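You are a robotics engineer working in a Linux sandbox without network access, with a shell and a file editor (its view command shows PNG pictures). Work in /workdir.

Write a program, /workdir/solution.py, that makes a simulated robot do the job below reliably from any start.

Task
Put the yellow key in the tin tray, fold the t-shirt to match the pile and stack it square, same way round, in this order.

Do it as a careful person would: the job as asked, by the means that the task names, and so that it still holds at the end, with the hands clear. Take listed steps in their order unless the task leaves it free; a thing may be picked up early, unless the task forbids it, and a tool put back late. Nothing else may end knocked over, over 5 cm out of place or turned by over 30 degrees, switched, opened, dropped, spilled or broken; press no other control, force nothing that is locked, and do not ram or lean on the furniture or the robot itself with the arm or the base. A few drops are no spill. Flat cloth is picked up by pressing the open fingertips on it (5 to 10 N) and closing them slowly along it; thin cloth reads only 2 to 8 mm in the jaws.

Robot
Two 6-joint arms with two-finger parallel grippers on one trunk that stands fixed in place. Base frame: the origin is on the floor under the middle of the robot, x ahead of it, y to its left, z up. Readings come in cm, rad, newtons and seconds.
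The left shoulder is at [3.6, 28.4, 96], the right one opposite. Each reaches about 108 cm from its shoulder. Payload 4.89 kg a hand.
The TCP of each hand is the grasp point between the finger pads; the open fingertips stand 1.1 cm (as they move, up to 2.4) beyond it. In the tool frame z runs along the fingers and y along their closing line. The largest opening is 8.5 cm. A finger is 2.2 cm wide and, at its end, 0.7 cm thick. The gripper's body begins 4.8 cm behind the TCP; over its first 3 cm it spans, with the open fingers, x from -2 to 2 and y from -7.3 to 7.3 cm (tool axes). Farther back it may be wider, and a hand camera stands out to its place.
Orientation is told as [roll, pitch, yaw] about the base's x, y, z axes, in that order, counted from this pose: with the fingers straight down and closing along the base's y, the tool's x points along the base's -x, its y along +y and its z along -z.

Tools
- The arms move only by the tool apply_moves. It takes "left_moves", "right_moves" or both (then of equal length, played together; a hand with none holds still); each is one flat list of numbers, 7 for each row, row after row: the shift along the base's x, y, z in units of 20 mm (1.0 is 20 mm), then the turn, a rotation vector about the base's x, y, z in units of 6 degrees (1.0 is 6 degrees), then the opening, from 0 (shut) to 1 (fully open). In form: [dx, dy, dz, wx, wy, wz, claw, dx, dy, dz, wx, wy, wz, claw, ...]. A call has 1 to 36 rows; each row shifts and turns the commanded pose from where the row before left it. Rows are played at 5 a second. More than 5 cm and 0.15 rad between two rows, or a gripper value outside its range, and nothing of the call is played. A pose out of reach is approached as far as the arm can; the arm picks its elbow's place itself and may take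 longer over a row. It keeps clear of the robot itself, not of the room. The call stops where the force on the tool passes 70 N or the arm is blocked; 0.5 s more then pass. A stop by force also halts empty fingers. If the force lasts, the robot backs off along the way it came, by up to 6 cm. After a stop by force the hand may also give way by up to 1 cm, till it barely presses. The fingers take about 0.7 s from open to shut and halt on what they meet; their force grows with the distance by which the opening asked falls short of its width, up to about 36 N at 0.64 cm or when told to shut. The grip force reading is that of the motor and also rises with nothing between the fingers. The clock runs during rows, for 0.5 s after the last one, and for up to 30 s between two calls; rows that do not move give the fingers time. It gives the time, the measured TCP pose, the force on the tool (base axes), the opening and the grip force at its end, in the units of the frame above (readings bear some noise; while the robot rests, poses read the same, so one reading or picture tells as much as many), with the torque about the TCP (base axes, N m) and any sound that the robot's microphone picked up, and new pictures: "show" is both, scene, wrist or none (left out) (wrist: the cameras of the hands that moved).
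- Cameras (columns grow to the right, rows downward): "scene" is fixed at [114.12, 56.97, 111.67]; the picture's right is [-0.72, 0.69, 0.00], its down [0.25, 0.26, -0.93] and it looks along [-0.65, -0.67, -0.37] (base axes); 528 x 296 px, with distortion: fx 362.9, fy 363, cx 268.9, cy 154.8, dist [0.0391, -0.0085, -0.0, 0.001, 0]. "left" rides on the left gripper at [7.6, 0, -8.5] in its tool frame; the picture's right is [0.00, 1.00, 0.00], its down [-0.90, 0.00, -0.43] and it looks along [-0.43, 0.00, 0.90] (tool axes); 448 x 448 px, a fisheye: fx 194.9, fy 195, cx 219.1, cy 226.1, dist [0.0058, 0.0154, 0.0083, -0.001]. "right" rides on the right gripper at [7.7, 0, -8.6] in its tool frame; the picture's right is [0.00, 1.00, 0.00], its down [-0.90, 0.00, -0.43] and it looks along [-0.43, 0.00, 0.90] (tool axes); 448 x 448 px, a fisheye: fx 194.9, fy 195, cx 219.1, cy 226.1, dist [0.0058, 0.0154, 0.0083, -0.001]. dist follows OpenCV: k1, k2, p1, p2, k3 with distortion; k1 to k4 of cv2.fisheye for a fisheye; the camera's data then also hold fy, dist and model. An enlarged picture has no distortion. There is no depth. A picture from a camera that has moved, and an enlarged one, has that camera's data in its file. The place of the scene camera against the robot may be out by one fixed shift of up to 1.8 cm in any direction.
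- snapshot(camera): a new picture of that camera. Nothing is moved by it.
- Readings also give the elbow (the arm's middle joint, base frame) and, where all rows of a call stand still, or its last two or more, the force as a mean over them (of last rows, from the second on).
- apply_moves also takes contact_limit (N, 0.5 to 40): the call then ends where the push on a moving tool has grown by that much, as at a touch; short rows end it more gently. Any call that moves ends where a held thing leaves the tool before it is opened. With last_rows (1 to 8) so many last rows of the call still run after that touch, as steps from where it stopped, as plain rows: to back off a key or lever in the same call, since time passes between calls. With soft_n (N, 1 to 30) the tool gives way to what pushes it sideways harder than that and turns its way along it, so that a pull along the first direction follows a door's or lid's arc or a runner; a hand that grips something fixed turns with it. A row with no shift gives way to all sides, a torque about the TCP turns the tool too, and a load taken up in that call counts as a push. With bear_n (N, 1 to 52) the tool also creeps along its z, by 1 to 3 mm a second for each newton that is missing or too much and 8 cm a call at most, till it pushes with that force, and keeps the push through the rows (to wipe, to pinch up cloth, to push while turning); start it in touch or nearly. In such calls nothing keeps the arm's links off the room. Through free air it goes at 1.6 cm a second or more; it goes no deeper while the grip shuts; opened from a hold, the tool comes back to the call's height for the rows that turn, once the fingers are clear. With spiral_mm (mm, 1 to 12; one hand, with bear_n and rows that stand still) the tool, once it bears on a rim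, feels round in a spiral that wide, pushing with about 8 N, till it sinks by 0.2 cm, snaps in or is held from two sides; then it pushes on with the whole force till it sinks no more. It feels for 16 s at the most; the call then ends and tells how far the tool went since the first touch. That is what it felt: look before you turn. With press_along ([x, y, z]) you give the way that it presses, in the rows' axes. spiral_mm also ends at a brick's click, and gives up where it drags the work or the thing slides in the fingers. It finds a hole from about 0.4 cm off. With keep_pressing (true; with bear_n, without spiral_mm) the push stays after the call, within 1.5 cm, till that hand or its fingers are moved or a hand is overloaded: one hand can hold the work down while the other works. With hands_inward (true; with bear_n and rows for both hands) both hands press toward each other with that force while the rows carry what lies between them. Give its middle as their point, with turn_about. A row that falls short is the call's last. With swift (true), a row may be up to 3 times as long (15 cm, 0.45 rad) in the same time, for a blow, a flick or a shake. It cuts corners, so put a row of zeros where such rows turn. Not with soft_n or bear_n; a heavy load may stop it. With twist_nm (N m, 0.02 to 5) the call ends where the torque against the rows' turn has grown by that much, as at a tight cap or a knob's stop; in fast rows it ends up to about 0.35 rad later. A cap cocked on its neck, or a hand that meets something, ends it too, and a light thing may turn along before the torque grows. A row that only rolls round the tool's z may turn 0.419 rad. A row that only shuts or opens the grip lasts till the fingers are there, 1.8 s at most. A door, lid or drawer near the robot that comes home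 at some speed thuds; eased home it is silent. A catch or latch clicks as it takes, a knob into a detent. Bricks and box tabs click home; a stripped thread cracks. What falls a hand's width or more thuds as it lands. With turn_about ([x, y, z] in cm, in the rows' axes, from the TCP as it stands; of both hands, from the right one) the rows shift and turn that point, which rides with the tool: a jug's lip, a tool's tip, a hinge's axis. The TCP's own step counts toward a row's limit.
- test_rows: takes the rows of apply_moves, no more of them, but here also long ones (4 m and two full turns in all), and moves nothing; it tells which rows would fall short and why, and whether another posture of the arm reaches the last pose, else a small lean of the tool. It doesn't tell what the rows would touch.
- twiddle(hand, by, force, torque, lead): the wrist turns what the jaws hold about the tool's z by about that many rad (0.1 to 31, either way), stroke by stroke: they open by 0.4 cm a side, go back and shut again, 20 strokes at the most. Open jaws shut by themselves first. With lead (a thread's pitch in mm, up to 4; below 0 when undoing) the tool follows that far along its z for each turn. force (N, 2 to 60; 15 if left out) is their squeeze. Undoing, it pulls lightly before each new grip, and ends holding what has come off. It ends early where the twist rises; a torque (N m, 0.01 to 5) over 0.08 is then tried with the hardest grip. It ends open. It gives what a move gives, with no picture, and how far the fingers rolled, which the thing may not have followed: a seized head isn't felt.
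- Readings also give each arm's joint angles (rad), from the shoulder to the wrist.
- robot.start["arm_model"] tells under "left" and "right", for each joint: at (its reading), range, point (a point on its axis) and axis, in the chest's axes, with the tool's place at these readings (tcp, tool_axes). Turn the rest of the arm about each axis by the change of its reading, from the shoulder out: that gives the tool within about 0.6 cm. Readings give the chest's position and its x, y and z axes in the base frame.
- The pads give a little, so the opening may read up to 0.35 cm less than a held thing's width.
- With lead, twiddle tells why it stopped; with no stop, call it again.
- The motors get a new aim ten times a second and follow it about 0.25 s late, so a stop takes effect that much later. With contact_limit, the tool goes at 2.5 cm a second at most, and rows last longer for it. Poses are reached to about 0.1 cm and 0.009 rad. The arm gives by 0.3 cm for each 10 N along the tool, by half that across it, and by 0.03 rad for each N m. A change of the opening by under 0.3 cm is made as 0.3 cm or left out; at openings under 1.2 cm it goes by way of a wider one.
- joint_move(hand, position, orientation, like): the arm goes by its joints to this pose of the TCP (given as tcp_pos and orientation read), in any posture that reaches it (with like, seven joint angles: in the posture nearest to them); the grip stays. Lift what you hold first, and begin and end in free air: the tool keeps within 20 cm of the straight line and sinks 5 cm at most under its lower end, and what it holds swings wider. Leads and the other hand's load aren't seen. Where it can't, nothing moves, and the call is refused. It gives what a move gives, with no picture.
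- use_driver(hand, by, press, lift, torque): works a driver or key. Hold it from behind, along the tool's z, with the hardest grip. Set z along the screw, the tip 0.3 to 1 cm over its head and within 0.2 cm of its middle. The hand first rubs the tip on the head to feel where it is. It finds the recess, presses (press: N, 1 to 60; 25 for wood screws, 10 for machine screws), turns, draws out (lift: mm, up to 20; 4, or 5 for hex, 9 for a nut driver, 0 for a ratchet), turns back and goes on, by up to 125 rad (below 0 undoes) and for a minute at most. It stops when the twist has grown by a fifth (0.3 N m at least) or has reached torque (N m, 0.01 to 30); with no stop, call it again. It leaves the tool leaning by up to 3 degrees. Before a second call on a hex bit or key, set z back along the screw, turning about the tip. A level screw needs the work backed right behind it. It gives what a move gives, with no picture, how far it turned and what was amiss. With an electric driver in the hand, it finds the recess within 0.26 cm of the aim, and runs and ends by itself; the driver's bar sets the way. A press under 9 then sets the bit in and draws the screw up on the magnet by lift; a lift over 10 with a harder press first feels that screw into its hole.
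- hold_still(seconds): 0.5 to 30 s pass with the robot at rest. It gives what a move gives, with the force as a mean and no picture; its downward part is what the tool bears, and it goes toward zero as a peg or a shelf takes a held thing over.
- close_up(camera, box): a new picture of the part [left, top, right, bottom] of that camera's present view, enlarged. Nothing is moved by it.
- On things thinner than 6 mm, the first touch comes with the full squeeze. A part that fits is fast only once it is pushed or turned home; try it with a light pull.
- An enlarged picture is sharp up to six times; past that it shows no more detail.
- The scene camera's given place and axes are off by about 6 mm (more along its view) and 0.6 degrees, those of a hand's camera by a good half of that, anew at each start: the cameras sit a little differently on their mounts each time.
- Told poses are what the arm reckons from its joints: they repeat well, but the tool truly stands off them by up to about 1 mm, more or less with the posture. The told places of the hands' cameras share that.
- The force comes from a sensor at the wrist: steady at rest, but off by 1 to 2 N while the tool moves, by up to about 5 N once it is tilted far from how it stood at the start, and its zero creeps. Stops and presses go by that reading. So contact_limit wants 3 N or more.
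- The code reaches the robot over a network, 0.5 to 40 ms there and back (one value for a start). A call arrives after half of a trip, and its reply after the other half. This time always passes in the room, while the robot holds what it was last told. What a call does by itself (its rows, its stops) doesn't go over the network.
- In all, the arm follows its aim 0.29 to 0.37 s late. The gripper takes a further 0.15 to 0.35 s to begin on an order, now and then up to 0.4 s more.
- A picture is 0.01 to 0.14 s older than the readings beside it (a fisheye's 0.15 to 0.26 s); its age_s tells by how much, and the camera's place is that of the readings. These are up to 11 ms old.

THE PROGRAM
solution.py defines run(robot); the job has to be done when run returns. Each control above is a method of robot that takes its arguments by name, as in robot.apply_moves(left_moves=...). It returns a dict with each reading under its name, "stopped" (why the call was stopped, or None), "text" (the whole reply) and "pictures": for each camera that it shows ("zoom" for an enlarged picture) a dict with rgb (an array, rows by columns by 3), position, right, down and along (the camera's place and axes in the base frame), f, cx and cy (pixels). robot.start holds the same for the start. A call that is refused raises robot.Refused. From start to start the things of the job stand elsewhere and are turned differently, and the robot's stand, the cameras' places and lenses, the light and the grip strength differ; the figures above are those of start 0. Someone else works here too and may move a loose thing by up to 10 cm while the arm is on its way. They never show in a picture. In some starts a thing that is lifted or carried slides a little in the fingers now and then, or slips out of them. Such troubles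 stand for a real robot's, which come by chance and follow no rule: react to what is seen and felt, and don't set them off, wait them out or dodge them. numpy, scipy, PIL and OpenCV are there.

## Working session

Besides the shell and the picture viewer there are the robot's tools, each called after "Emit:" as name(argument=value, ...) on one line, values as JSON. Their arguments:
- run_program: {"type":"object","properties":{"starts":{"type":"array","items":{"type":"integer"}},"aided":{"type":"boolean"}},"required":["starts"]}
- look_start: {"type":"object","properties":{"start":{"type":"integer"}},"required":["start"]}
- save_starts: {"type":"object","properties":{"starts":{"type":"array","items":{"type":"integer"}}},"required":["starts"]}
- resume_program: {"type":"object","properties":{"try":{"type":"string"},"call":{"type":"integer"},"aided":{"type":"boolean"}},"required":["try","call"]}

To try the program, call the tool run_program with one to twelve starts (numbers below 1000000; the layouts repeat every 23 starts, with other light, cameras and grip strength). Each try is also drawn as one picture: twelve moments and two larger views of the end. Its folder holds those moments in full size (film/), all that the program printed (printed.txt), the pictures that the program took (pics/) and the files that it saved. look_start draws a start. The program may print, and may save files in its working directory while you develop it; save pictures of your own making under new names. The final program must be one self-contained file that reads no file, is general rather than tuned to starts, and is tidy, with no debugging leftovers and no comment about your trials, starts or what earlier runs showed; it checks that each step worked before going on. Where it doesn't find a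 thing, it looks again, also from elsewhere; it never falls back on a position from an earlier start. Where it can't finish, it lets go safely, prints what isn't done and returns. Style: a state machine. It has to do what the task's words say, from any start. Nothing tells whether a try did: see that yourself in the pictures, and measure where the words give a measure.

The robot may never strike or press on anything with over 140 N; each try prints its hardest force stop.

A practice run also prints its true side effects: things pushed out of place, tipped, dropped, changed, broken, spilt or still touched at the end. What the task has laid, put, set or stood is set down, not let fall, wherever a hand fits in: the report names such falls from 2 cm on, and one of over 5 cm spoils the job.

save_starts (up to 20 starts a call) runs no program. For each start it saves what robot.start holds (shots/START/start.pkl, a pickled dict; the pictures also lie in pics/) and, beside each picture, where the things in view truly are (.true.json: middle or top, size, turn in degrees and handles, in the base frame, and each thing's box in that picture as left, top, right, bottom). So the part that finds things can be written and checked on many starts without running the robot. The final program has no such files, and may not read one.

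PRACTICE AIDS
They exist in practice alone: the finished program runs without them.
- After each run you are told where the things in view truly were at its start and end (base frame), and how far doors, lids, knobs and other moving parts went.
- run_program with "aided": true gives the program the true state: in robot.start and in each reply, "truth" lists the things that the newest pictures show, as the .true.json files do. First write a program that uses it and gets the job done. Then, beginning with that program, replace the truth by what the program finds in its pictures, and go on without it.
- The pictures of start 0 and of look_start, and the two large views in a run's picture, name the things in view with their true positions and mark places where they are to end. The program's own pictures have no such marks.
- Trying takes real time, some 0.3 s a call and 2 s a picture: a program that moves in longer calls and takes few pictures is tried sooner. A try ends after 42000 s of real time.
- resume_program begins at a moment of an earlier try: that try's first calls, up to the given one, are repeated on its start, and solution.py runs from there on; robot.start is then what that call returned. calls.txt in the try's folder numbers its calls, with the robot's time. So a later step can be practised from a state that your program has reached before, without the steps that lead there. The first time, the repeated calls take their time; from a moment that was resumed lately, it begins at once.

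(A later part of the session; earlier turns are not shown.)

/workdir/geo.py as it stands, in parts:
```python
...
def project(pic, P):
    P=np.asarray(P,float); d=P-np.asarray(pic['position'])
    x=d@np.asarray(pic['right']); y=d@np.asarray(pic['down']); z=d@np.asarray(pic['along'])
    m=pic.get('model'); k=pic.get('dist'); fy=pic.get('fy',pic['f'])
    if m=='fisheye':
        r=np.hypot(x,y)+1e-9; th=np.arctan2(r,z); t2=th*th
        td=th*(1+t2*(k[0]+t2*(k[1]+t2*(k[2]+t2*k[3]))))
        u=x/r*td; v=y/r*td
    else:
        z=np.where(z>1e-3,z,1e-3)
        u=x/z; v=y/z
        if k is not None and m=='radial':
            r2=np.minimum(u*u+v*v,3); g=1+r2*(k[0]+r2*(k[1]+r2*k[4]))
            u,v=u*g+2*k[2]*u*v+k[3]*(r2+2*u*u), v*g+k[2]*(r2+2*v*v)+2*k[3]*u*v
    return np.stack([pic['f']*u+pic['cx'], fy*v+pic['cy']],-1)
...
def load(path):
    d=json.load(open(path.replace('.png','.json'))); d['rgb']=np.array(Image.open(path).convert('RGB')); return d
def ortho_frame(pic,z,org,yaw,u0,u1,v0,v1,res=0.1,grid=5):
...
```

Emit:
run_program(starts=[21,16,18,13,5,4], aided=true)

```text
start 21: the program ran to its end; ended at 95 s after 30 calls; force stops 0; side effects: none; picture: runs/005_start21/film.png
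truly, at the start (base frame, cm): yellow key middle [67.2, -3.7, 74.9], turned -78.0 degrees; key tray top [60.0, -27.0, 74.4], turned -90.0 degrees; red t-shirt middle [76.6, 23.6, 74.2], its own corners (two of the hem, then the upper outer ends) [[50.7, 5.3, 74.2], [50.6, 41.7, 74.3], [89.2, 51.1, 74.3], [89.4, -3.8, 74.3]], the middle of its top edge [99.0, 23.7, 74.2], 100% lying open; tin tray middle [60.0, -27.0, 75.1], turned -90.0 degrees; folded red t-shirt middle [90.8, -22.3, 77.1], turned -80.0 degrees; folded red t-shirt middle [91.0, -22.5, 75.0], turned -83.0 degrees
truly, at the end (base frame, cm): yellow key middle [67.2, -3.7, 74.9], turned -78.0 degrees; key tray top [60.0, -27.0, 74.4], turned -90.0 degrees; red t-shirt middle [93.4, -22.0, 80.2], its own corners (two of the hem, then the upper outer ends) [[103.9, -19.5, 77.1], [99.2, -24.2, 78.3], [99.2, -18.1, 79.8], [100.3, -22.7, 80.4]], the middle of its top edge [103.0, -23.8, 80.4], 22% lying open; folded red t-shirt middle [90.8, -22.3, 77.1], turned -80.0 degrees; folded red t-shirt middle [91.0, -22.5, 75.0], turned -83.0 degrees; tin tray middle [60.0, -27.0, 75.1], turned -90.0 degrees
 -0.9, 4.3], [14.2, -2.3, 1.6], [14.1, 1.7, 1.5], [23.5, -0.0, 0.2]] top 81.2 open 0.29
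t=56.7 real=53.8 l p=[78.9, 25.01, 86.72] o=[-24.6, -0.1, -81.9] f=[-0.5, 2.1, 0.1] gap=2.11 gf=0.1 
t=59.7 real=8.8 l p=[66.78, 23.2, 98.08] o=[-0.3, 0.0, 8.6] f=[0.6, -0.5, -0.8] gap=8.5 gf=0.1 | r p=[60.02, -22.03, 105.04] o=[0.0, 0.0, 0.0] f=[-0.3, 0.3, -0.3] gap=8.5 gf=0.1 
half corners [[8.2, -5.6, 5.4], [14.0, -0.9, 4.3], [14.1, -2.3, 1.6], [14.0, 1.7, 1.5], [23.5, -0.0, 0.2]] top 81.0 open 0.29
packet 0.39999999999997016 23.099999999999888 -10.899999999999899 11.800000000000423
FRAME [55.27649231 22.0146412 ] 8.29004505628543
PILE [ 90.9 -22.4] 8.5
t=62.1 real=5.4 l p=[50.01, 54.96, 111.98] o=[0.0, -0.2, -0.3] f=[-0.5, -0.2, -0.3] gap=8.5 gf=0.1 | r p=[52.27, -12.05, 97.98] o=[-4.4, -2.6, 68.2] f=[-0.1, 0.3, -0.1] gap=5.11 gf=0.1 
t=65.2 real=15.3 r p=[56.56, 22.3, 78.02] o=[-9.8, 0.2, 98.6] f=[0.6, 0.6, 0.2] gap=5.11 gf=0.1 
t=66.8 real=52.5 r p=[56.62, 22.3, 76.58] o=[-9.8, 0.1, 98.6] f=[0.0, 0.4, 1.3] gap=5.11 gf=0.1 STOP stopped in row 6 (right hand): the force on the tool changed by as much as was asked; the commanded pose now lies on the row's line, as far along as the tool got
t=74.9 real=338.3 r p=[56.69, 22.31, 76.82] o=[-10.2, 0.2, 98.6] f=[1.8, 0.4, 6.9] gap=0.66 gf=12.8 
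t=77.9 real=88.4 r p=[70.29, 23.79, 107.34] o=[-15.8, -11.9, 99.8] f=[0.2, 0.5, -1.1] gap=0.59 gf=11.3 
lifted corners [[22.5, -6.1, 8.0], [18.9, 8.9, 8.7], [18.4, -0.2, 17.8], [20.3, 3.0, 19.0], [19.7, 4.0, 9.9]] top 107.2 open 0.12
t=83.4 real=150.1 l p=[62.07, 19.88, 99.94] o=[-45.2, 0.2, -0.1] f=[-0.1, -1.2, -1.7] gap=8.5 gf=0.0 | r p=[103.24, -20.59, 106.29] o=[40.0, 0.1, -81.6] f=[-0.1, 1.1, -0.3] gap=0.47 gf=24.9 
over corners [[13.9, 1.1, 5.8], [9.5, -2.7, 5.9], [16.0, 2.2, 14.0], [14.2, -1.4, 13.6], [19.1, -1.8, 9.2]] top 106.4 open 0.1
t=86.4 real=112.6 r p=[92.71, -22.1, 94.14] o=[29.8, -0.3, -81.6] f=[0.5, 1.4, -1.0] gap=0.47 gf=24.8 
t=89.5 real=100.1 r p=[80.0, -24.01, 80.99] o=[52.3, -0.1, -81.4] f=[0.1, 1.2, -0.1] gap=0.47 gf=24.7 
laid corners [[13.3, 0.9, 3.2], [7.9, -3.0, 4.3], [8.7, 3.0, 5.8], [9.1, -1.8, 6.6], [11.7, -3.2, 6.8]] top 83.5 open 0.22
t=91.7 real=48.1 r p=[74.04, -24.89, 88.91] o=[52.2, 0.0, -81.4] f=[-0.7, 2.0, -1.1] gap=2.96 gf=0.0 
t=95.0 real=7.8 r p=[90.0, -22.14, 102.06] o=[0.1, 0.1, 8.5] f=[-0.1, 0.3, -0.5] gap=8.5 gf=0.0 
end corners [[13.3, 0.9, 3.1], [7.9, -3.0, 4.3], [8.8, 3.0, 5.8], [9.3, -1.7, 6.4], [11.8, -3.2, 6.4]] top 83.5 open 0.22

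start 16: the program ran to its end; ended at 86 s after 31 calls; force stops 0; side effects: none; picture: runs/005_start16/film.png
truly, at the start (base frame, cm): yellow key middle [54.5, -4.2, 74.9], turned 170.0 degrees; key tray top [55.0, -27.0, 74.4], turned -90.0 degrees; red t-shirt middle [76.1, 20.8, 74.2], its own corners (two of the hem, then the upper outer ends) [[50.3, 2.3, 74.2], [50.0, 38.8, 74.3], [88.5, 48.4, 74.3], [89.1, -6.5, 74.3]], the middle of its top edge [98.5, 21.0, 74.2], 100% lying open; tin tray middle [55.0, -27.0, 75.1], turned -90.0 degrees; folded red t-shirt middle [80.1, -27.6, 77.1], turned -76.0 degrees; folded red t-shirt middle [80.3, -27.7, 75.0], turned -79.0 degrees
truly, at the end (base frame, cm): yellow key middle [54.5, -4.2, 74.9], turned 170.0 degrees; key tray top [55.0, -27.0, 74.4], turned -90.0 degrees; red t-shirt middle [84.1, -26.5, 80.1], its own corners (two of the hem, then the upper outer ends) [[91.5, -19.4, 76.0], [93.8, -31.8, 76.1], [92.2, -25.0, 77.4], [86.8, -21.0, 81.1]], the middle of its top edge [94.1, -25.6, 78.7], 25% lying open; folded red t-shirt middle [80.1, -27.6, 77.1], turned -76.0 degrees; folded red t-shirt middle [80.3, -27.7, 75.0], turned -79.0 degrees; tin tray middle [55.0, -27.0, 75.1], turned -90.0 degrees
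l=81.3 l p=[75.29, 24.14, 86.77] o=[-24.7, -0.1, -86.1] f=[0.8, -0.4, -0.7] gap=2.08 gf=0.1 | r p=[75.78, 9.28, 86.87] o=[11.5, -8.9, 94.4] f=[-0.1, -0.1, -0.2] gap=2.12 gf=0.1 
t=57.7 real=19.7 l p=[63.59, 16.05, 98.0] o=[-0.3, 0.0, 3.9] f=[0.7, -0.1, -0.3] gap=8.52 gf=0.2 | r p=[59.93, -22.09, 104.98] o=[-0.2, 0.2, 0.1] f=[0.5, 0.2, -0.2] gap=8.52 gf=0.0 
half corners [[22.2, -8.3, 3.4], [13.4, 4.5, 1.7], [13.9, 0.7, 2.0], [13.6, -4.7, 1.7], [23.5, -0.0, 0.2]] top 80.6 open 0.3
packet -0.9000000000000252 22.499999999999893 -12.199999999999918 10.700000000000408
FRAME [50.80260591 14.54221703] 3.781957168008233
PILE [ 80.2 -27.6] 12.5
t=60.5 real=7.6 l p=[50.0, 55.12, 112.01] o=[0.1, 0.0, 0.0] f=[0.0, -0.5, -0.3] gap=8.52 gf=0.0 | r p=[47.8, -11.91, 97.98] o=[-11.0, -6.2, 64.6] f=[1.1, -1.5, -0.6] gap=5.08 gf=0.0 
t=63.2 real=7.0 r p=[51.4, 14.59, 78.52] o=[-25.0, -0.1, 93.7] f=[-0.4, -1.1, 0.3] gap=5.08 gf=0.1 
t=64.8 real=12.8 r p=[51.42, 14.57, 77.18] o=[-24.9, -0.1, 93.7] f=[0.3, -1.1, 1.0] gap=5.08 gf=0.1 STOP stopped in row 5 (right hand): the force on the tool changed by as much as was asked; the commanded pose now lies on the row's line, as far along as the tool got
t=66.9 real=52.5 r p=[51.48, 14.53, 76.7] o=[-25.2, -0.2, 93.6] f=[1.4, -2.6, 4.9] gap=0.4 gf=36.3 
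t=70.0 real=97.3 r p=[66.32, 15.45, 107.68] o=[-1.1, -1.3, 93.7] f=[0.6, -0.4, -1.1] gap=0.36 gf=35.7 
lifted corners [[18.3, -4.2, 6.0], [16.1, 8.4, 6.7], [21.0, 1.4, 10.2], [16.5, -2.5, 14.1], [18.3, 3.0, 7.9]] top 106.8 open 0.11
t=75.7 real=144.7 l p=[61.99, 20.06, 100.06] o=[-45.0, 0.1, -0.1] f=[1.6, 0.1, 0.7] gap=8.52 gf=0.0 | r p=[93.42, -24.72, 106.9] o=[13.9, 0.1, -77.3] f=[-0.5, -1.1, -1.9] gap=0.36 gf=35.8 
over corners [[13.2, 4.7, 5.1], [9.1, -5.8, 6.0], [10.0, -0.1, 7.8], [14.8, 3.5, 12.7], [12.2, -0.4, 6.8]] top 106.0 open 0.11
t=77.8 real=53.2 r p=[81.92, -27.2, 94.01] o=[29.5, 0.0, -77.9] f=[1.4, -2.3, 0.7] gap=0.36 gf=35.7 
t=80.1 real=98.4 r p=[69.45, -29.96, 81.1] o=[52.4, -0.3, -77.6] f=[1.0, -1.2, -0.1] gap=0.36 gf=35.5 
laid corners [[13.0, 5.6, 2.3], [12.6, -7.1, 2.3], [12.4, -0.1, 3.7], [7.7, 5.0, 7.2], [13.9, -1.1, 5.1]] top 83.2 open 0.25
t=82.4 real=51.1 r p=[63.55, -31.3, 89.0] o=[52.4, -0.3, -77.1] f=[-0.1, -2.2, -1.3] gap=2.96 gf=0.0 
t=85.7 real=10.6 r p=[82.12, -27.16, 102.07] o=[0.0, 0.1, 12.4] f=[-0.2, -1.1, -0.5] gap=8.52 gf=0.0 
end corners [[12.8, 5.6, 2.0], [12.4, -7.0, 2.1], [12.3, -0.1, 3.4], [7.9, 5.0, 7.1], [14.0, -1.1, 4.7]] top 83.4 open 0.25

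start 18: the program ran to its end; ended at 85 s after 30 calls; force stops 0; side effects: none; picture: runs/005_start18/film.png
truly, at the start (base frame, cm): yellow key middle [60.3, -18.5, 74.9], turned 97.0 degrees; key tray top [59.6, -29.1, 74.4], turned -141.0 degrees; red t-shirt middle [79.0, 18.0, 74.2], its own corners (two of the hem, then the upper outer ends) [[54.3, -1.8, 74.2], [51.9, 34.6, 74.3], [89.9, 46.2, 74.3], [93.4, -8.5, 74.3]], the middle of its top edge [101.4, 19.5, 74.2], 100% lying open; tin tray middle [59.6, -29.1, 75.1], turned -141.0 degrees; folded red t-shirt middle [90.1, -29.8, 77.1], turned -91.0 degrees; folded red t-shirt middle [89.8, -30.8, 75.0], turned -94.0 degrees
truly, at the end (base frame, cm): yellow key middle [60.3, -18.5, 74.9], turned 97.0 degrees; key tray top [59.6, -29.1, 74.4], turned -141.0 degrees; red t-shirt middle [93.6, -32.0, 80.1], its own corners (two of the hem, then the upper outer ends) [[101.9, -25.1, 77.9], [98.9, -37.8, 78.4], [89.1, -30.3, 82.6], [102.6, -26.9, 76.3]], the middle of its top edge [101.8, -30.1, 78.2], 25% lying open; folded red t-shirt middle [90.1, -29.8, 77.1], turned -91.0 degrees; folded red t-shirt middle [89.8, -30.8, 75.0], turned -94.0 degrees; tin tray middle [59.6, -29.1, 75.1], turned -141.0 degrees
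2, -85.9] f=[0.2, -0.7, -0.5] gap=0.36 gf=23.9 | r p=[66.97, 9.55, 78.83] o=[20.1, -3.5, 94.4] f=[0.3, -0.6, -0.3] gap=0.36 gf=23.5 
folded corners [[23.6, -9.2, 2.2], [22.8, 13.0, 0.8], [12.3, -2.8, 2.0], [11.1, -4.1, 0.7], [23.5, -0.0, 0.2]] top 78.3 open 0.33
t=55.0 real=54.3 l p=[69.03, 24.42, 86.77] o=[-24.9, 0.2, -85.9] f=[0.1, 0.1, -1.1] gap=2.16 gf=0.1 | r p=[70.05, 9.72, 86.79] o=[20.1, -3.4, 94.4] f=[0.1, -0.6, -0.6] gap=2.16 gf=0.0 
t=58.1 real=9.9 l p=[57.38, 16.25, 98.07] o=[0.0, -0.2, 4.6] f=[0.4, 0.0, -0.1] gap=8.52 gf=0.0 | r p=[59.92, -21.99, 105.03] o=[0.2, 0.0, 0.1] f=[0.5, -0.3, -0.1] gap=8.52 gf=0.1 
half corners [[23.9, -9.6, 0.6], [22.9, 13.0, 0.2], [12.1, -2.8, 2.1], [11.1, -4.1, 0.7], [23.5, -0.0, 0.2]] top 78.1 open 0.33
packet 1.7999999999999652 22.79999999999989 -12.699999999999925 12.700000000000436
FRAME [47.26028384 15.48361998] 4.271779205414614
PILE [ 89.8 -30.8] -2.5
t=60.7 real=6.8 l p=[49.95, 55.06, 112.06] o=[-0.2, 0.2, 0.2] f=[0.0, -0.1, -0.1] gap=8.52 gf=0.1 | r p=[44.23, -11.94, 98.0] o=[-24.6, -13.4, 67.4] f=[-0.3, 1.2, 0.2] gap=5.16 gf=0.0 
t=63.6 real=8.3 r p=[41.38, 15.03, 78.1] o=[-54.9, -0.1, 93.9] f=[-0.4, 1.8, 0.3] gap=5.97 gf=0.1 
t=65.6 real=41.8 r p=[48.41, 15.56, 77.36] o=[-54.7, 0.2, 94.6] f=[-1.1, 1.0, -0.8] gap=0.39 gf=4.8 
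t=68.8 real=87.0 r p=[64.18, 16.65, 109.36] o=[-1.9, -1.3, 94.2] f=[-0.4, -0.1, -0.8] gap=0.36 gf=3.5 
lifted corners [[22.1, -7.1, 9.2], [21.5, 7.1, 10.4], [15.1, -0.9, 24.5], [16.4, -3.3, 8.6], [22.3, -0.3, 7.8]] top 107.9 open 0.12
t=74.5 real=142.2 l p=[61.93, 20.01, 100.04] o=[-44.9, 0.0, -0.1] f=[0.8, 0.9, -0.6] gap=8.52 gf=0.1 | r p=[102.55, -31.38, 106.49] o=[32.1, 0.1, -92.6] f=[-0.9, 0.7, -0.8] gap=0.33 gf=2.6 
over corners [[9.9, 6.5, 6.3], [8.6, -4.8, 7.1], [16.6, 0.2, 21.8], [16.0, 4.0, 5.0], [10.0, 2.9, 4.8]] top 105.3 open 0.11
t=76.7 real=77.5 r p=[91.59, -30.84, 94.07] o=[29.8, -0.2, -92.3] f=[-0.5, 0.2, 0.3] gap=0.24 gf=23.5 
t=79.0 real=75.5 r p=[78.83, -30.32, 80.99] o=[52.0, 0.1, -92.9] f=[-0.1, 0.9, 0.7] gap=0.24 gf=23.7 
laid corners [[11.8, 6.2, 4.0], [9.4, -6.6, 4.4], [-1.0, 0.3, 8.5], [12.6, 4.5, 2.4], [11.9, 1.2, 4.2]] top 84.0 open 0.25
t=81.4 real=42.5 r p=[72.75, -30.09, 89.06] o=[52.0, 0.1, -92.4] f=[0.1, 1.2, 0.7] gap=3.03 gf=0.1 
t=84.8 real=8.9 r p=[90.06, -30.8, 101.99] o=[-0.1, -0.2, -2.6] f=[-0.7, -0.7, -0.7] gap=8.49 gf=0.0 
end corners [[11.8, 6.2, 3.9], [9.4, -6.6, 4.4], [-0.7, 0.5, 8.6], [12.6, 4.5, 2.3], [12.0, 1.2, 4.2]] top 84.0 open 0.25

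start 13: the program ran to its end; ended at 87 s after 29 calls; force stops 0; side effects: none; picture: runs/005_start13/film.png
truly, at the start (base frame, cm): yellow key middle [74.3, -2.8, 74.9], turned -87.0 degrees; key tray top [70.0, -27.0, 74.4], turned -90.0 degrees; red t-shirt middle [93.1, 25.1, 74.2], its own corners (two of the hem, then the upper outer ends) [[63.5, 13.7, 74.2], [72.3, 49.0, 74.3], [112.0, 48.6, 74.3], [98.7, -4.6, 74.3]], the middle of its top edge [114.8, 19.6, 74.2], 100% lying open; tin tray middle [70.0, -27.0, 75.1], turned -90.0 degrees; folded red t-shirt middle [92.1, -30.3, 77.1], turned -98.0 degrees; folded red t-shirt middle [91.7, -31.8, 75.0], turned -101.0 degrees
truly, at the end (base frame, cm): yellow key middle [74.3, -2.8, 74.9], turned -87.0 degrees; key tray top [70.0, -27.0, 74.4], turned -90.0 degrees; red t-shirt middle [94.8, -31.8, 79.6], its own corners (two of the hem, then the upper outer ends) [[105.6, -29.8, 76.2], [99.8, -44.1, 74.8], [93.7, -30.4, 78.6], [107.2, -24.5, 74.1]], the middle of its top edge [102.1, -34.4, 78.3], 29% lying open; folded red t-shirt middle [92.1, -30.3, 77.1], turned -98.0 degrees; folded red t-shirt middle [91.7, -31.8, 75.0], turned -101.0 degrees; tin tray middle [70.0, -27.0, 75.1], turned -90.0 degrees
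[32.8, 2.5, 2.1], [41.4, 5.0, 0.2]] top 81.1 open 0.48
FRAME [54.66537999 24.24826227] 4.274908966037898
t=52.6 real=286.4 l p=[75.76, 25.88, 78.71] o=[-24.9, -0.1, -85.7] f=[-0.5, -0.6, -0.7] gap=0.37 gf=35.5 
folded corners [[5.6, -2.3, 4.6], [6.2, 0.8, 3.1], [15.3, 1.6, 1.3], [15.2, -1.5, 1.6], [23.5, 0.0, 0.2]] top 78.8 open 0.29
t=55.1 real=54.9 l p=[78.83, 26.05, 86.76] o=[-24.9, -0.1, -85.7] f=[0.7, -0.8, -1.9] gap=2.16 gf=0.1 
t=58.2 real=10.7 l p=[66.54, 25.16, 97.97] o=[-0.3, 0.0, 4.5] f=[0.2, -0.3, -0.4] gap=8.51 gf=0.0 | r p=[60.06, -21.98, 105.03] o=[0.0, 0.0, -0.1] f=[0.7, -0.5, -0.1] gap=8.51 gf=0.1 
half corners [[5.3, -2.4, 4.4], [5.9, 0.9, 3.2], [15.0, 1.6, 1.6], [15.0, -1.6, 1.7], [23.5, 0.0, 0.2]] top 78.7 open 0.29
packet 2.2999999999999634 23.19999999999989 -12.599999999999923 12.20000000000043
FRAME [56.97388951 24.22026536] 4.274908966037898
PILE [ 91.8 -31.6] -9.5
t=60.8 real=6.8 l p=[50.01, 54.99, 112.11] o=[-0.1, 0.0, -0.2] f=[0.0, -0.4, -0.2] gap=8.51 gf=0.1 | r p=[53.95, -11.98, 98.01] o=[-24.2, -13.3, 67.2] f=[0.3, -0.9, 0.6] gap=5.13 gf=0.0 
t=64.5 real=20.6 r p=[58.02, 24.34, 76.32] o=[-54.9, 0.0, 94.4] f=[0.3, -1.4, -0.5] gap=5.8 gf=0.4 
t=67.1 real=80.3 r p=[58.02, 24.33, 77.39] o=[-55.0, 0.0, 94.1] f=[0.6, -1.4, -1.0] gap=0.39 gf=29.3 
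t=70.4 real=94.8 r p=[73.24, 24.74, 109.14] o=[-20.5, -16.5, 97.3] f=[-0.3, -0.2, -1.0] gap=0.39 gf=29.3 
lifted corners [[20.2, -2.1, 7.9], [13.1, 6.9, 12.4], [21.5, 2.1, 23.4], [14.8, -7.4, 2.6], [20.2, 4.7, 8.3]] top 109.2 open 0.12
t=76.1 real=184.9 l p=[61.97, 19.88, 100.07] o=[-45.1, 0.1, 0.0] f=[2.3, 0.3, -0.8] gap=8.51 gf=0.1 | r p=[104.16, -33.7, 106.39] o=[38.0, 0.0, -99.4] f=[-0.2, -0.6, -0.7] gap=0.37 gf=27.8 
over corners [[15.5, 4.4, 5.6], [18.0, -6.4, 9.0], [11.7, 0.6, 20.2], [16.2, 9.9, 1.3], [10.9, -1.2, 5.6]] top 106.0 open 0.11
t=78.4 real=72.1 r p=[93.58, -31.94, 93.99] o=[30.0, 0.0, -99.7] f=[0.4, -1.2, -0.3] gap=0.37 gf=28.2 
t=80.8 real=74.4 r p=[80.94, -29.73, 81.02] o=[51.9, 0.0, -99.2] f=[1.4, -1.7, 0.6] gap=0.37 gf=28.5 
laid corners [[13.5, 4.2, 2.4], [10.1, -11.9, 2.5], [1.7, 1.5, 4.6], [14.0, 9.4, 0.1], [10.6, -1.1, 4.3]] top 85.5 open 0.28
t=83.1 real=55.6 r p=[75.04, -28.8, 88.99] o=[52.3, -0.2, -99.2] f=[0.6, -1.4, -0.8] gap=2.97 gf=0.0 
t=86.6 real=10.0 r p=[89.97, -31.83, 101.99] o=[-0.2, 0.0, -9.7] f=[0.0, 0.1, 0.1] gap=8.51 gf=0.0 
end corners [[13.3, 4.1, 2.2], [10.0, -11.0, 0.8], [1.7, 1.5, 4.6], [14.0, 9.5, 0.1], [10.6, -1.1, 4.3]] top 85.7 open 0.29

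start 5: the program ran to its end; ended at 87 s after 30 calls; force stops 0; side effects: none; picture: runs/005_start5/film.png
truly, at the start (base frame, cm): yellow key middle [62.5, 2.3, 74.9], turned 111.0 degrees; key tray top [65.0, -12.0, 74.4], turned -90.0 degrees; red t-shirt middle [88.0, 38.8, 74.2], its own corners (two of the hem, then the upper outer ends) [[59.0, 25.9, 74.2], [66.0, 61.7, 74.3], [105.7, 63.3, 74.3], [95.2, 9.4, 74.3]], the middle of its top edge [110.0, 34.5, 74.2], 100% lying open; tin tray middle [65.0, -12.0, 75.1], turned -90.0 degrees; folded red t-shirt middle [90.2, -9.7, 77.1], turned -103.0 degrees; folded red t-shirt middle [89.8, -10.8, 75.0], turned -106.0 degrees
truly, at the end (base frame, cm): yellow key middle [62.5, 2.3, 74.9], turned 111.0 degrees; key tray top [65.0, -12.0, 74.4], turned -90.0 degrees; red t-shirt middle [93.8, -11.5, 80.1], its own corners (two of the hem, then the upper outer ends) [[103.4, -10.4, 77.4], [102.1, -16.8, 77.0], [102.7, -20.6, 75.7], [105.3, -6.9, 76.8]], the middle of its top edge [98.8, -11.3, 78.5], 23% lying open; folded red t-shirt middle [90.2, -9.7, 77.1], turned -103.0 degrees; folded red t-shirt middle [89.8, -10.8, 75.0], turned -106.0 degrees; tin tray middle [65.0, -12.0, 75.1], turned -90.0 degrees
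, 0.9], [15.0, -3.6, 0.9], [23.5, -0.0, 0.2]] top 79.6 open 0.29
t=52.4 real=48.3 l p=[78.08, 35.44, 86.72] o=[-24.8, 0.2, -58.7] f=[-0.6, 0.2, 0.2] gap=2.16 gf=0.1 
t=55.6 real=9.3 l p=[67.7, 29.17, 97.99] o=[-0.2, -0.1, 31.5] f=[0.2, -0.7, 0.0] gap=8.52 gf=0.1 | r p=[60.09, -21.98, 105.05] o=[0.0, -0.1, -0.1] f=[-0.1, 0.4, -0.5] gap=8.52 gf=0.1 
half corners [[16.5, 1.4, 3.3], [7.1, 0.5, 5.2], [13.9, 4.4, 0.9], [14.9, -3.5, 0.9], [23.5, -0.0, 0.2]] top 79.6 open 0.29
packet 0.8999999999999684 22.899999999999892 -10.899999999999899 10.80000000000041
FRAME [58.23262011 23.28769404] 31.384567313948665
PILE [ 89.9 -10.6] -14.5
t=59.5 real=8.2 l p=[49.84, 54.9, 112.02] o=[0.3, -0.2, -0.1] f=[-0.1, -0.6, 0.0] gap=8.52 gf=0.0 | r p=[55.32, -12.04, 98.0] o=[-11.0, -6.1, 92.2] f=[-0.9, 0.3, -0.4] gap=5.09 gf=0.1 
t=62.6 real=16.1 r p=[58.65, 23.64, 78.46] o=[-24.9, 0.1, 121.4] f=[-1.1, 0.2, -0.6] gap=5.09 gf=0.0 
t=64.2 real=52.2 r p=[58.75, 23.57, 77.22] o=[-24.8, 0.0, 121.4] f=[-1.7, 0.5, -0.1] gap=5.09 gf=0.2 STOP stopped in row 5 (right hand): the force on the tool changed by as much as was asked; the commanded pose now lies on the row's line, as far along as the tool got
t=66.3 real=77.6 r p=[58.73, 23.6, 76.81] o=[-25.1, 0.0, 121.4] f=[-1.2, 0.9, 3.3] gap=0.65 gf=11.1 
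t=69.4 real=114.6 r p=[70.66, 30.45, 107.51] o=[-28.6, -8.2, 123.6] f=[-1.2, 0.6, -1.6] gap=0.48 gf=20.6 
lifted corners [[16.7, -3.6, 6.9], [17.4, 2.5, 6.7], [12.5, 5.7, 5.0], [14.8, -3.6, 7.7], [20.2, -0.8, 9.3]] top 107.1 open 0.12
t=76.4 real=234.8 l p=[61.92, 20.04, 100.02] o=[-44.9, 0.3, -0.2] f=[-0.3, -0.3, -0.5] gap=8.52 gf=0.0 | r p=[101.77, -13.59, 106.04] o=[50.1, 0.3, -104.5] f=[-2.7, 0.7, -1.0] gap=0.41 gf=20.5 
over corners [[14.3, 3.6, 4.5], [13.7, -2.1, 4.9], [19.4, -5.7, 4.7], [17.0, 6.4, 5.7], [10.3, 0.6, 8.8]] top 105.4 open 0.13
t=78.5 real=85.6 r p=[91.73, -11.13, 93.96] o=[29.8, -0.2, -104.4] f=[-0.9, 0.7, -0.1] gap=0.41 gf=21.3 
t=80.9 real=86.3 r p=[79.1, -7.83, 81.03] o=[52.0, 0.0, -104.7] f=[-1.4, 0.6, 0.0] gap=0.41 gf=20.6 
laid corners [[13.1, 3.6, 3.6], [13.5, -2.9, 3.2], [15.0, -6.5, 2.1], [14.2, 7.6, 3.1], [8.7, 1.5, 4.5]] top 84.0 open 0.23
t=83.2 real=57.1 r p=[73.34, -6.29, 88.98] o=[52.1, 0.1, -104.7] f=[-2.5, 0.5, -0.8] gap=3.0 gf=0.1 
t=86.6 real=10.5 r p=[89.08, -10.85, 101.23] o=[2.2, -2.1, -18.7] f=[-0.5, 0.5, 0.0] gap=8.52 gf=0.1 
end corners [[13.0, 3.6, 3.4], [13.4, -2.9, 3.0], [14.9, -6.5, 1.7], [14.0, 7.4, 2.8], [8.8, 1.6, 4.5]] top 84.1 open 0.23

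start 4: the program ran to its end; ended at 90 s after 31 calls; force stops 0; side effects: none; picture: runs/005_start4/film.png
truly, at the start (base frame, cm): yellow key middle [49.8, -9.5, 74.9], turned -152.0 degrees; key tray top [55.0, -27.0, 74.4], turned -90.0 degrees; red t-shirt middle [78.4, 20.3, 74.2], its own corners (two of the hem, then the upper outer ends) [[50.5, 5.2, 74.2], [54.7, 41.4, 74.2], [94.2, 46.1, 74.3], [87.8, -8.5, 74.3]], the middle of its top edge [100.6, 17.7, 74.2], 100% lying open; tin tray middle [55.0, -27.0, 75.1], turned -90.0 degrees; folded red t-shirt middle [86.2, -23.1, 77.1], turned -107.0 degrees; folded red t-shirt middle [85.8, -23.9, 75.0], turned -110.0 degrees
truly, at the end (base frame, cm): yellow key middle [49.8, -9.5, 74.9], turned -152.0 degrees; key tray top [55.0, -27.0, 74.4], turned -90.0 degrees; red t-shirt middle [88.0, -23.8, 79.7], its own corners (two of the hem, then the upper outer ends) [[98.7, -23.4, 77.8], [94.2, -34.6, 77.9], [87.9, -26.4, 79.2], [101.5, -19.5, 74.8]], the middle of its top edge [95.2, -23.9, 78.8], 28% lying open; folded red t-shirt middle [86.2, -23.1, 77.1], turned -107.0 degrees; folded red t-shirt middle [85.8, -23.9, 75.0], turned -110.0 degrees; tin tray middle [55.0, -27.0, 75.1], turned -90.0 degrees
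=69.4 l p=[75.6, 25.0, 86.67] o=[-24.8, 0.1, -87.4] f=[-0.3, 0.3, -0.5] gap=2.16 gf=0.1 | r p=[75.74, 10.0, 86.86] o=[11.7, -8.7, 93.6] f=[0.2, 0.6, 0.1] gap=2.11 gf=0.1 
t=59.5 real=10.6 l p=[63.75, 17.11, 97.97] o=[-0.5, -0.1, 2.5] f=[-0.6, -1.1, -0.9] gap=8.47 gf=0.0 | r p=[59.98, -22.06, 104.93] o=[0.3, -0.3, 0.0] f=[0.3, -0.2, 0.2] gap=8.52 gf=0.0 
half corners [[23.4, -12.1, 0.9], [24.1, 10.1, 0.8], [13.1, 5.9, 1.2], [13.8, -6.8, 1.1], [23.5, -0.1, 0.2]] top 78.3 open 0.34
packet 0.09999999999997122 23.899999999999885 -12.599999999999923 12.90000000000044
FRAME [51.81847598 16.65828102] 2.6736853896925075
PILE [ 86.  -23.5] -18.5
t=62.0 real=6.1 l p=[49.92, 54.91, 112.02] o=[0.1, -0.1, 0.4] f=[-0.6, -0.8, -0.2] gap=8.47 gf=0.0 | r p=[48.86, -11.97, 98.04] o=[-0.4, 0.3, 62.8] f=[0.4, -0.1, 0.5] gap=5.11 gf=0.1 
t=64.7 real=13.0 r p=[53.46, 16.76, 77.57] o=[0.2, 0.2, 92.6] f=[0.1, -0.2, 0.4] gap=5.16 gf=0.0 
t=66.1 real=35.2 r p=[53.5, 16.81, 76.62] o=[0.1, -0.1, 92.6] f=[-0.4, -0.6, 2.6] gap=5.11 gf=1.7 STOP stopped in row 4 (right hand): the force on the tool changed by as much as was asked; the commanded pose now lies on the row's line, as far along as the tool got
t=69.2 real=128.0 r p=[53.6, 16.8, 76.88] o=[-0.1, 0.0, 92.5] f=[0.8, -0.1, 10.0] gap=0.79 gf=20.3 
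t=72.3 real=118.2 r p=[67.33, 17.22, 107.37] o=[-4.2, -3.8, 93.0] f=[0.1, 0.2, -0.5] gap=0.77 gf=19.2 
lifted corners [[23.0, -6.5, 6.5], [19.0, 8.5, 7.8], [17.3, 2.9, 20.5], [13.4, -5.2, 4.9], [24.7, 0.4, 12.4]] top 106.8 open 0.12
t=79.0 real=161.9 l p=[61.97, 20.07, 100.01] o=[-45.0, 0.1, -0.2] f=[-0.8, -1.0, 0.3] gap=8.47 gf=0.1 | r p=[98.28, -27.59, 106.6] o=[26.2, 0.1, -108.5] f=[-0.4, 0.0, -0.5] gap=0.6 gf=15.0 
over corners [[11.9, 4.4, 4.5], [11.4, -7.8, 5.9], [14.1, -1.7, 19.0], [14.7, 8.7, 4.1], [8.6, 2.1, 10.5]] top 105.9 open 0.11
t=82.0 real=75.7 r p=[87.65, -24.13, 94.08] o=[29.7, -0.2, -108.4] f=[-0.3, -0.6, 0.4] gap=0.53 gf=30.0 
t=84.4 real=63.6 r p=[75.67, -19.99, 81.03] o=[52.0, -0.1, -108.7] f=[-0.1, -1.8, 0.8] gap=0.53 gf=29.6 
laid corners [[12.0, 4.1, 3.8], [11.4, -7.9, 3.8], [2.7, -2.1, 5.2], [13.6, 8.6, 1.0], [8.8, 2.4, 4.8]] top 83.5 open 0.28
t=86.7 real=35.3 r p=[69.94, -18.05, 88.98] o=[52.1, 0.0, -108.7] f=[-1.4, -1.1, -0.8] gap=3.0 gf=0.1 
t=89.9 real=6.8 r p=[87.88, -24.19, 101.99] o=[0.3, 0.2, -18.3] f=[-0.2, -0.1, 0.8] gap=8.47 gf=0.0 
end corners [[12.0, 4.1, 3.8], [11.3, -7.9, 3.9], [2.7, -2.1, 5.2], [13.4, 8.7, 0.8], [8.9, 2.5, 4.8]] top 83.2 open 0.28
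```

```bash
cd /workdir; ls runs
```

```text
003_start4
004_start14
004_start16
004_start21
005_start13
005_start16
005_start18
005_start21
005_start4
005_start5
```

```bash
cd /workdir; ls runs/005_start21/pics | grep png | tr '\n' ' '; cat > v5.py <<'E'
from geo import *
import glob,re,sys
out=[[],[],[],[]]
for s in [21,16,18,13,5,4]:
    d=f'runs/005_start{s}'; txt=open(d+'/printed.txt').read()
    fr=[[float(x) for x in re.sub(r'[\[\]]',' ',m).split()] for m in re.findall(r'(?:FRAME|frame|PILE) (.*)',txt)]
    L=sorted(glob.glob(d+'/pics/*_left.png')); R=sorted(glob.glob(d+'/pics/*_right.png'))
    hi=[f for f in L[1:] if abs(load(f)['position'][2]-116.5)<1]
    half=[f for f in L[1:] if abs(load(f)['position'][2]-106.5)<0.4][0]
    out[0].append(ortho_frame(load(hi[0]),74.6,fr[1][:2],fr[1][2],-4,53,-17,17,res=0.125))
    out[1].append(ortho_frame(load(hi[1]),74.6,fr[2][:2],fr[2][2],-4,53,-17,17,res=0.125))
    out[2].append(ortho_frame(load(half),75,fr[4][:2],fr[4][2],-4,30,-17,17,res=0.125))
    out[3].append(ortho_frame(load(R[-1]),79,fr[5][:2],fr[5][2],-17,19,-17,17,res=0.125))
Image.fromarray(np.vstack([np.hstack(r) for r in out[:2]])).save('view/o.png')
Image.fromarray(np.vstack([np.hstack(r) for r in out[2:]])).save('view/o2.png')
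E
python3 v5.py; for s in 21 16 18 13 5 4; do echo == $s; sed -n 3,24p runs/005_start$s/printed.txt | grep -vE 'FRAME' | sed -E 's/STOP.*//; s/ o=\[[^]]*\]//g' | grep -E 'gap=0|corners|^u ' | cut -c1-150 | tr '\n' ';' ; echo; done
```

```text
000_left.png 000_right.png 000_scene.png 003_left.png 005_left.png 008_left.png 008_scene.png 011_left.png 013_left.png 016_left.png 016_scene.png 019_left.png 019_scene.png 020_left.png 020_scene.png 021_left.png 021_scene.png 023_left.png 023_right.png 023_scene.png 027_right.png 027_scene.png 028_right.png 028_scene.png 029_right.png 029_scene.png 030_left.png 030_right.png 030_scene.png 031_right.png 031_scene.png 032_left.png 033_right.png 033_scene.png 035_right.png 035_scene.png == 21
t=8.0 real=105.1 l p=[88.04, -2.29, 76.72] f=[-0.3, 0.0, 4.2] gap=0.27 gf=24.5 ;t=11.3 real=85.1 l p=[89.58, 24.79, 77.32] f=[0.2, -1.5, -1.5] gap=0.27 gf=24.3 ;held corners [[0.5, -8.2, 0.7], [0.8, 17.7, 0.2], [39.4, 26.0, 0.2], [39.9, -0.9, 1.3], [48.4, -1.6, 0.2]] top 76.8 open 0.82;after R corners [[0.5, -8.2, 0.8], [0.8, 17.7, 0.2], [39.4, 26.0, 0.2], [38.8, -0.3, 2.2], [48.4, -1.6, 0.2]] top 76.2 open 0.82;t=27.4 real=206.9 l p=[88.7, 48.21, 76.69] f=[-0.6, -0.4, 4.2] gap=0.55 gf=2.4 ;t=30.8 real=116.1 l p=[89.37, 21.05, 77.2] f=[-1.3, -0.4, 2.6] gap=0.27 gf=25.2 ;held corners [[1.1, -7.5, 0.8], [0.7, 9.1, 0.6], [39.3, 0.4, 1.4], [39.0, 2.2, 1.1], [48.4, 1.5, 0.2]] top 76.5 open 0.59;after L corners [[1.1, -7.5, 0.8], [0.7, 9.1, 0.6], [38.9, 0.2, 2.6], [39.0, 2.7, 1.6], [48.4, 1.5, 0.2]] top 76.6 open 0.59;u 5 -11.1 11.0;u 15 -10.8 11.5;u 25 -10.5 11.9;u 35 -10.3 12.3;u 43 -10.5 12.6;
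== 16
t=7.8 real=113.7 l p=[85.46, -3.5, 76.63] f=[0.0, 0.3, 3.9] gap=0.32 gf=34.7 ;t=10.9 real=89.8 l p=[86.22, 20.48, 77.31] f=[1.3, -0.4, 0.5] gap=0.28 gf=34.7 ;held corners [[0.2, -9.9, 0.8], [0.9, 17.5, 0.2], [39.2, 25.9, 0.2], [39.1, -4.0, 2.0], [48.3, -1.8, 0.2]] top 77.1 open 0.82;after R corners [[0.2, -9.9, 0.8], [0.9, 17.5, 0.2], [39.2, 25.9, 0.2], [38.5, -3.0, 2.5], [48.3, -1.8, 0.2]] top 77.0 open 0.82;t=22.8 real=105.3 l p=[85.67, 43.82, 76.63] f=[-0.1, 0.1, 3.8] gap=0.32 gf=35.7 ;t=25.9 real=187.6 l p=[86.25, 19.86, 77.27] f=[0.6, -0.4, 1.7] gap=0.28 gf=35.5 ;held corners [[0.9, -9.0, 0.8], [0.5, 10.3, 0.7], [38.2, 3.9, 2.9], [38.3, -0.0, 2.2], [48.2, 1.6, 0.2]] top 77.8 open 0.6;after L corners [[0.9, -9.0, 0.8], [0.5, 10.4, 0.6], [38.6, 2.0, 2.6], [38.4, -3.4, 2.2], [48.2, 1.6, 0.2]] top 77.4 open 0.6;u 5 -11.9 11.9;u 15 -11.1 12.1;u 25 -10.2 12.3;u 35 -9.9 12.6;u 43 -9.8 12.7;
== 18
t=7.7 real=100.9 l p=[91.93, -6.61, 76.84] f=[-0.2, -0.3, 4.3] gap=0.21 gf=23.8 ;t=10.9 real=80.4 l p=[91.19, 19.29, 77.29] f=[0.6, 0.5, -0.3] gap=0.21 gf=24.2 ;held corners [[0.1, -12.3, 0.6], [0.8, 17.7, 0.2], [39.3, 26.2, 0.2], [37.6, -2.2, 1.4], [48.4, -1.5, 0.2]] top 78.4 open 0.84;after R corners [[0.1, -12.3, 0.6], [0.8, 17.7, 0.2], [39.3, 26.2, 0.2], [36.3, -1.4, 1.9], [48.4, -1.5, 0.2]] top 77.1 open 0.84;t=28.4 real=271.2 l p=[89.6, 42.83, 76.67] f=[-0.2, -0.3, 4.1] gap=0.39 gf=7.1 ;t=31.4 real=125.0 l p=[89.98, 17.09, 77.19] f=[-0.6, -0.9, 1.2] gap=0.36 gf=7.2 ;held corners [[0.9, -11.5, 0.6], [0.0, 11.9, 0.6], [38.3, 1.1, 1.7], [36.4, 1.3, 0.5], [48.5, 1.9, 0.2]] top 77.3 open 0.63;after L corners [[0.8, -11.6, 0.6], [0.1, 11.9, 0.6], [36.9, -1.5, 3.1], [36.1, -3.5, 0.8], [48.4, 1.0, 0.2]] top 77.2 open 0.65;u 5 -13.7 12.9;u 15 -12.5 12.4;u 25 -11.9 11.6;u 35 -11.5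 11.1;u 43 -11.1 10.6;
== 13
t=8.0 real=107.3 l p=[95.88, -0.8, 76.89] f=[-0.2, -0.6, 4.2] gap=0.28 gf=35.6 ;t=11.2 real=116.0 l p=[103.29, 21.88, 77.08] f=[1.7, 0.0, 0.7] gap=0.28 gf=35.8 ;held corners [[4.0, -15.2, 0.6], [0.6, 17.7, 0.2], [39.1, 26.3, 0.2], [40.3, -3.6, 2.2], [48.3, -1.3, 0.2]] top 77.1 open 0.83;after R corners [[3.9, -15.5, 0.2], [0.6, 17.7, 0.2], [39.1, 26.3, 0.2], [39.6, 0.9, 1.8], [48.3, -1.3, 0.2]] top 77.0 open 0.83;t=29.4 real=301.9 l p=[108.07, 45.39, 76.86] f=[0.2, -0.4, 4.4] gap=0.39 gf=5.1 ;t=32.5 real=111.8 l p=[103.81, 21.91, 77.1] f=[-1.0, 0.6, 1.1] gap=0.37 gf=3.9 ;held corners [[4.6, -14.6, 0.2], [4.0, 17.8, 0.2], [39.5, 4.4, 3.0], [39.5, 3.4, 1.1], [48.2, 1.7, 0.2]] top 77.4 open 0.63;after L corners [[4.6, -14.6, 0.2], [4.0, 17.8, 0.2], [39.4, 3.4, 2.8], [39.1, -0.5, 1.6], [48.3, 1.5, 0.2]] top 77.5 open 0.64;u 5 -14.2 16.8;u 15 -10.4 11.9;u 25 -10.2 12.1;u 35 -10.3 12.8;u 43 -10.8 13.3;
== 5
t=12.6 real=250.7 l p=[90.46, 14.61, 76.62] f=[0.6, -0.7, 4.0] gap=0.41 gf=7.0 ;t=15.5 real=83.7 l p=[95.18, 35.83, 77.15] f=[-0.4, -0.7, -0.4] gap=0.36 gf=7.0 ;held corners [[0.5, -9.3, 0.8], [0.9, 17.5, 0.2], [39.1, 25.9, 0.2], [38.7, -6.2, 2.1], [48.3, -1.7, 0.2]] top 77.5 open 0.82;after R corners [[0.4, -9.4, 0.8], [0.9, 17.5, 0.2], [39.1, 25.9, 0.2], [38.9, -5.3, 2.3], [48.3, -1.7, 0.2]] top 77.2 open 0.82;t=27.0 real=104.2 l p=[99.87, 58.8, 76.71] f=[0.4, -0.6, 3.9] gap=0.31 gf=20.6 ;t=29.7 real=109.2 l p=[96.64, 37.29, 77.27] f=[-0.1, 0.1, 1.4] gap=0.31 gf=19.6 ;held corners [[0.8, -8.6, 0.8], [-0.0, 9.7, 0.7], [38.5, 6.4, 2.2], [38.8, -2.5, 2.3], [48.1, 1.4, 0.2]] top 77.5 open 0.61;after L corners [[0.8, -8.6, 0.8], [-0.1, 9.7, 0.7], [38.3, 6.1, 2.2], [39.2, -2.6, 1.6], [48.1, 1.4, 0.2]] top 76.8 open 0.62;u 5 -12.3 12.3;u 15 -11.6 12.1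;u 25 -11.2 11.8;u 35 -11.0 12.0;u 43 -11.2 12.2;
== 4
t=12.4 real=245.9 l p=[82.78, -3.02, 76.64] f=[-0.9, -0.4, 4.4] gap=0.43 gf=3.5 ;t=14.7 real=66.4 l p=[85.12, 17.25, 77.28] f=[-0.7, -0.5, 0.7] gap=0.29 gf=30.4 ;held corners [[-0.0, -10.3, 0.6], [1.0, 17.5, 0.2], [39.1, 25.9, 0.2], [38.1, -7.5, 1.5], [48.3, -1.7, 0.2]] top 77.3 open 0.82;after R corners [[0.0, -10.4, 0.6], [1.0, 17.6, 0.2], [39.1, 25.9, 0.2], [38.0, -7.4, 1.8], [48.3, -1.7, 0.2]] top 77.1 open 0.83;t=26.0 real=100.9 l p=[88.54, 40.45, 76.64] f=[0.6, -1.1, 3.7] gap=0.31 gf=29.9 ;t=28.3 real=81.3 l p=[85.68, 20.25, 77.24] f=[1.0, -0.2, -1.8] gap=0.31 gf=30.0 ;held corners [[0.6, -9.5, 0.6], [-0.1, 11.8, 0.6], [37.4, 7.4, 1.8], [38.2, -4.3, 2.0], [48.2, 1.6, 0.2]] top 77.6 open 0.62;after L corners [[0.6, -9.6, 0.7], [-0.2, 11.9, 0.6], [37.4, 7.4, 1.7], [38.7, -5.5, 1.2], [48.2, 1.6, 0.2]] top 76.9 open 0.63;u 5 -13.0 13.6;u 15 -12.0 12.9;u 25 -10.8 12.4;u 35 -10.2 12.1;u 43 -9.7 11.9;
```

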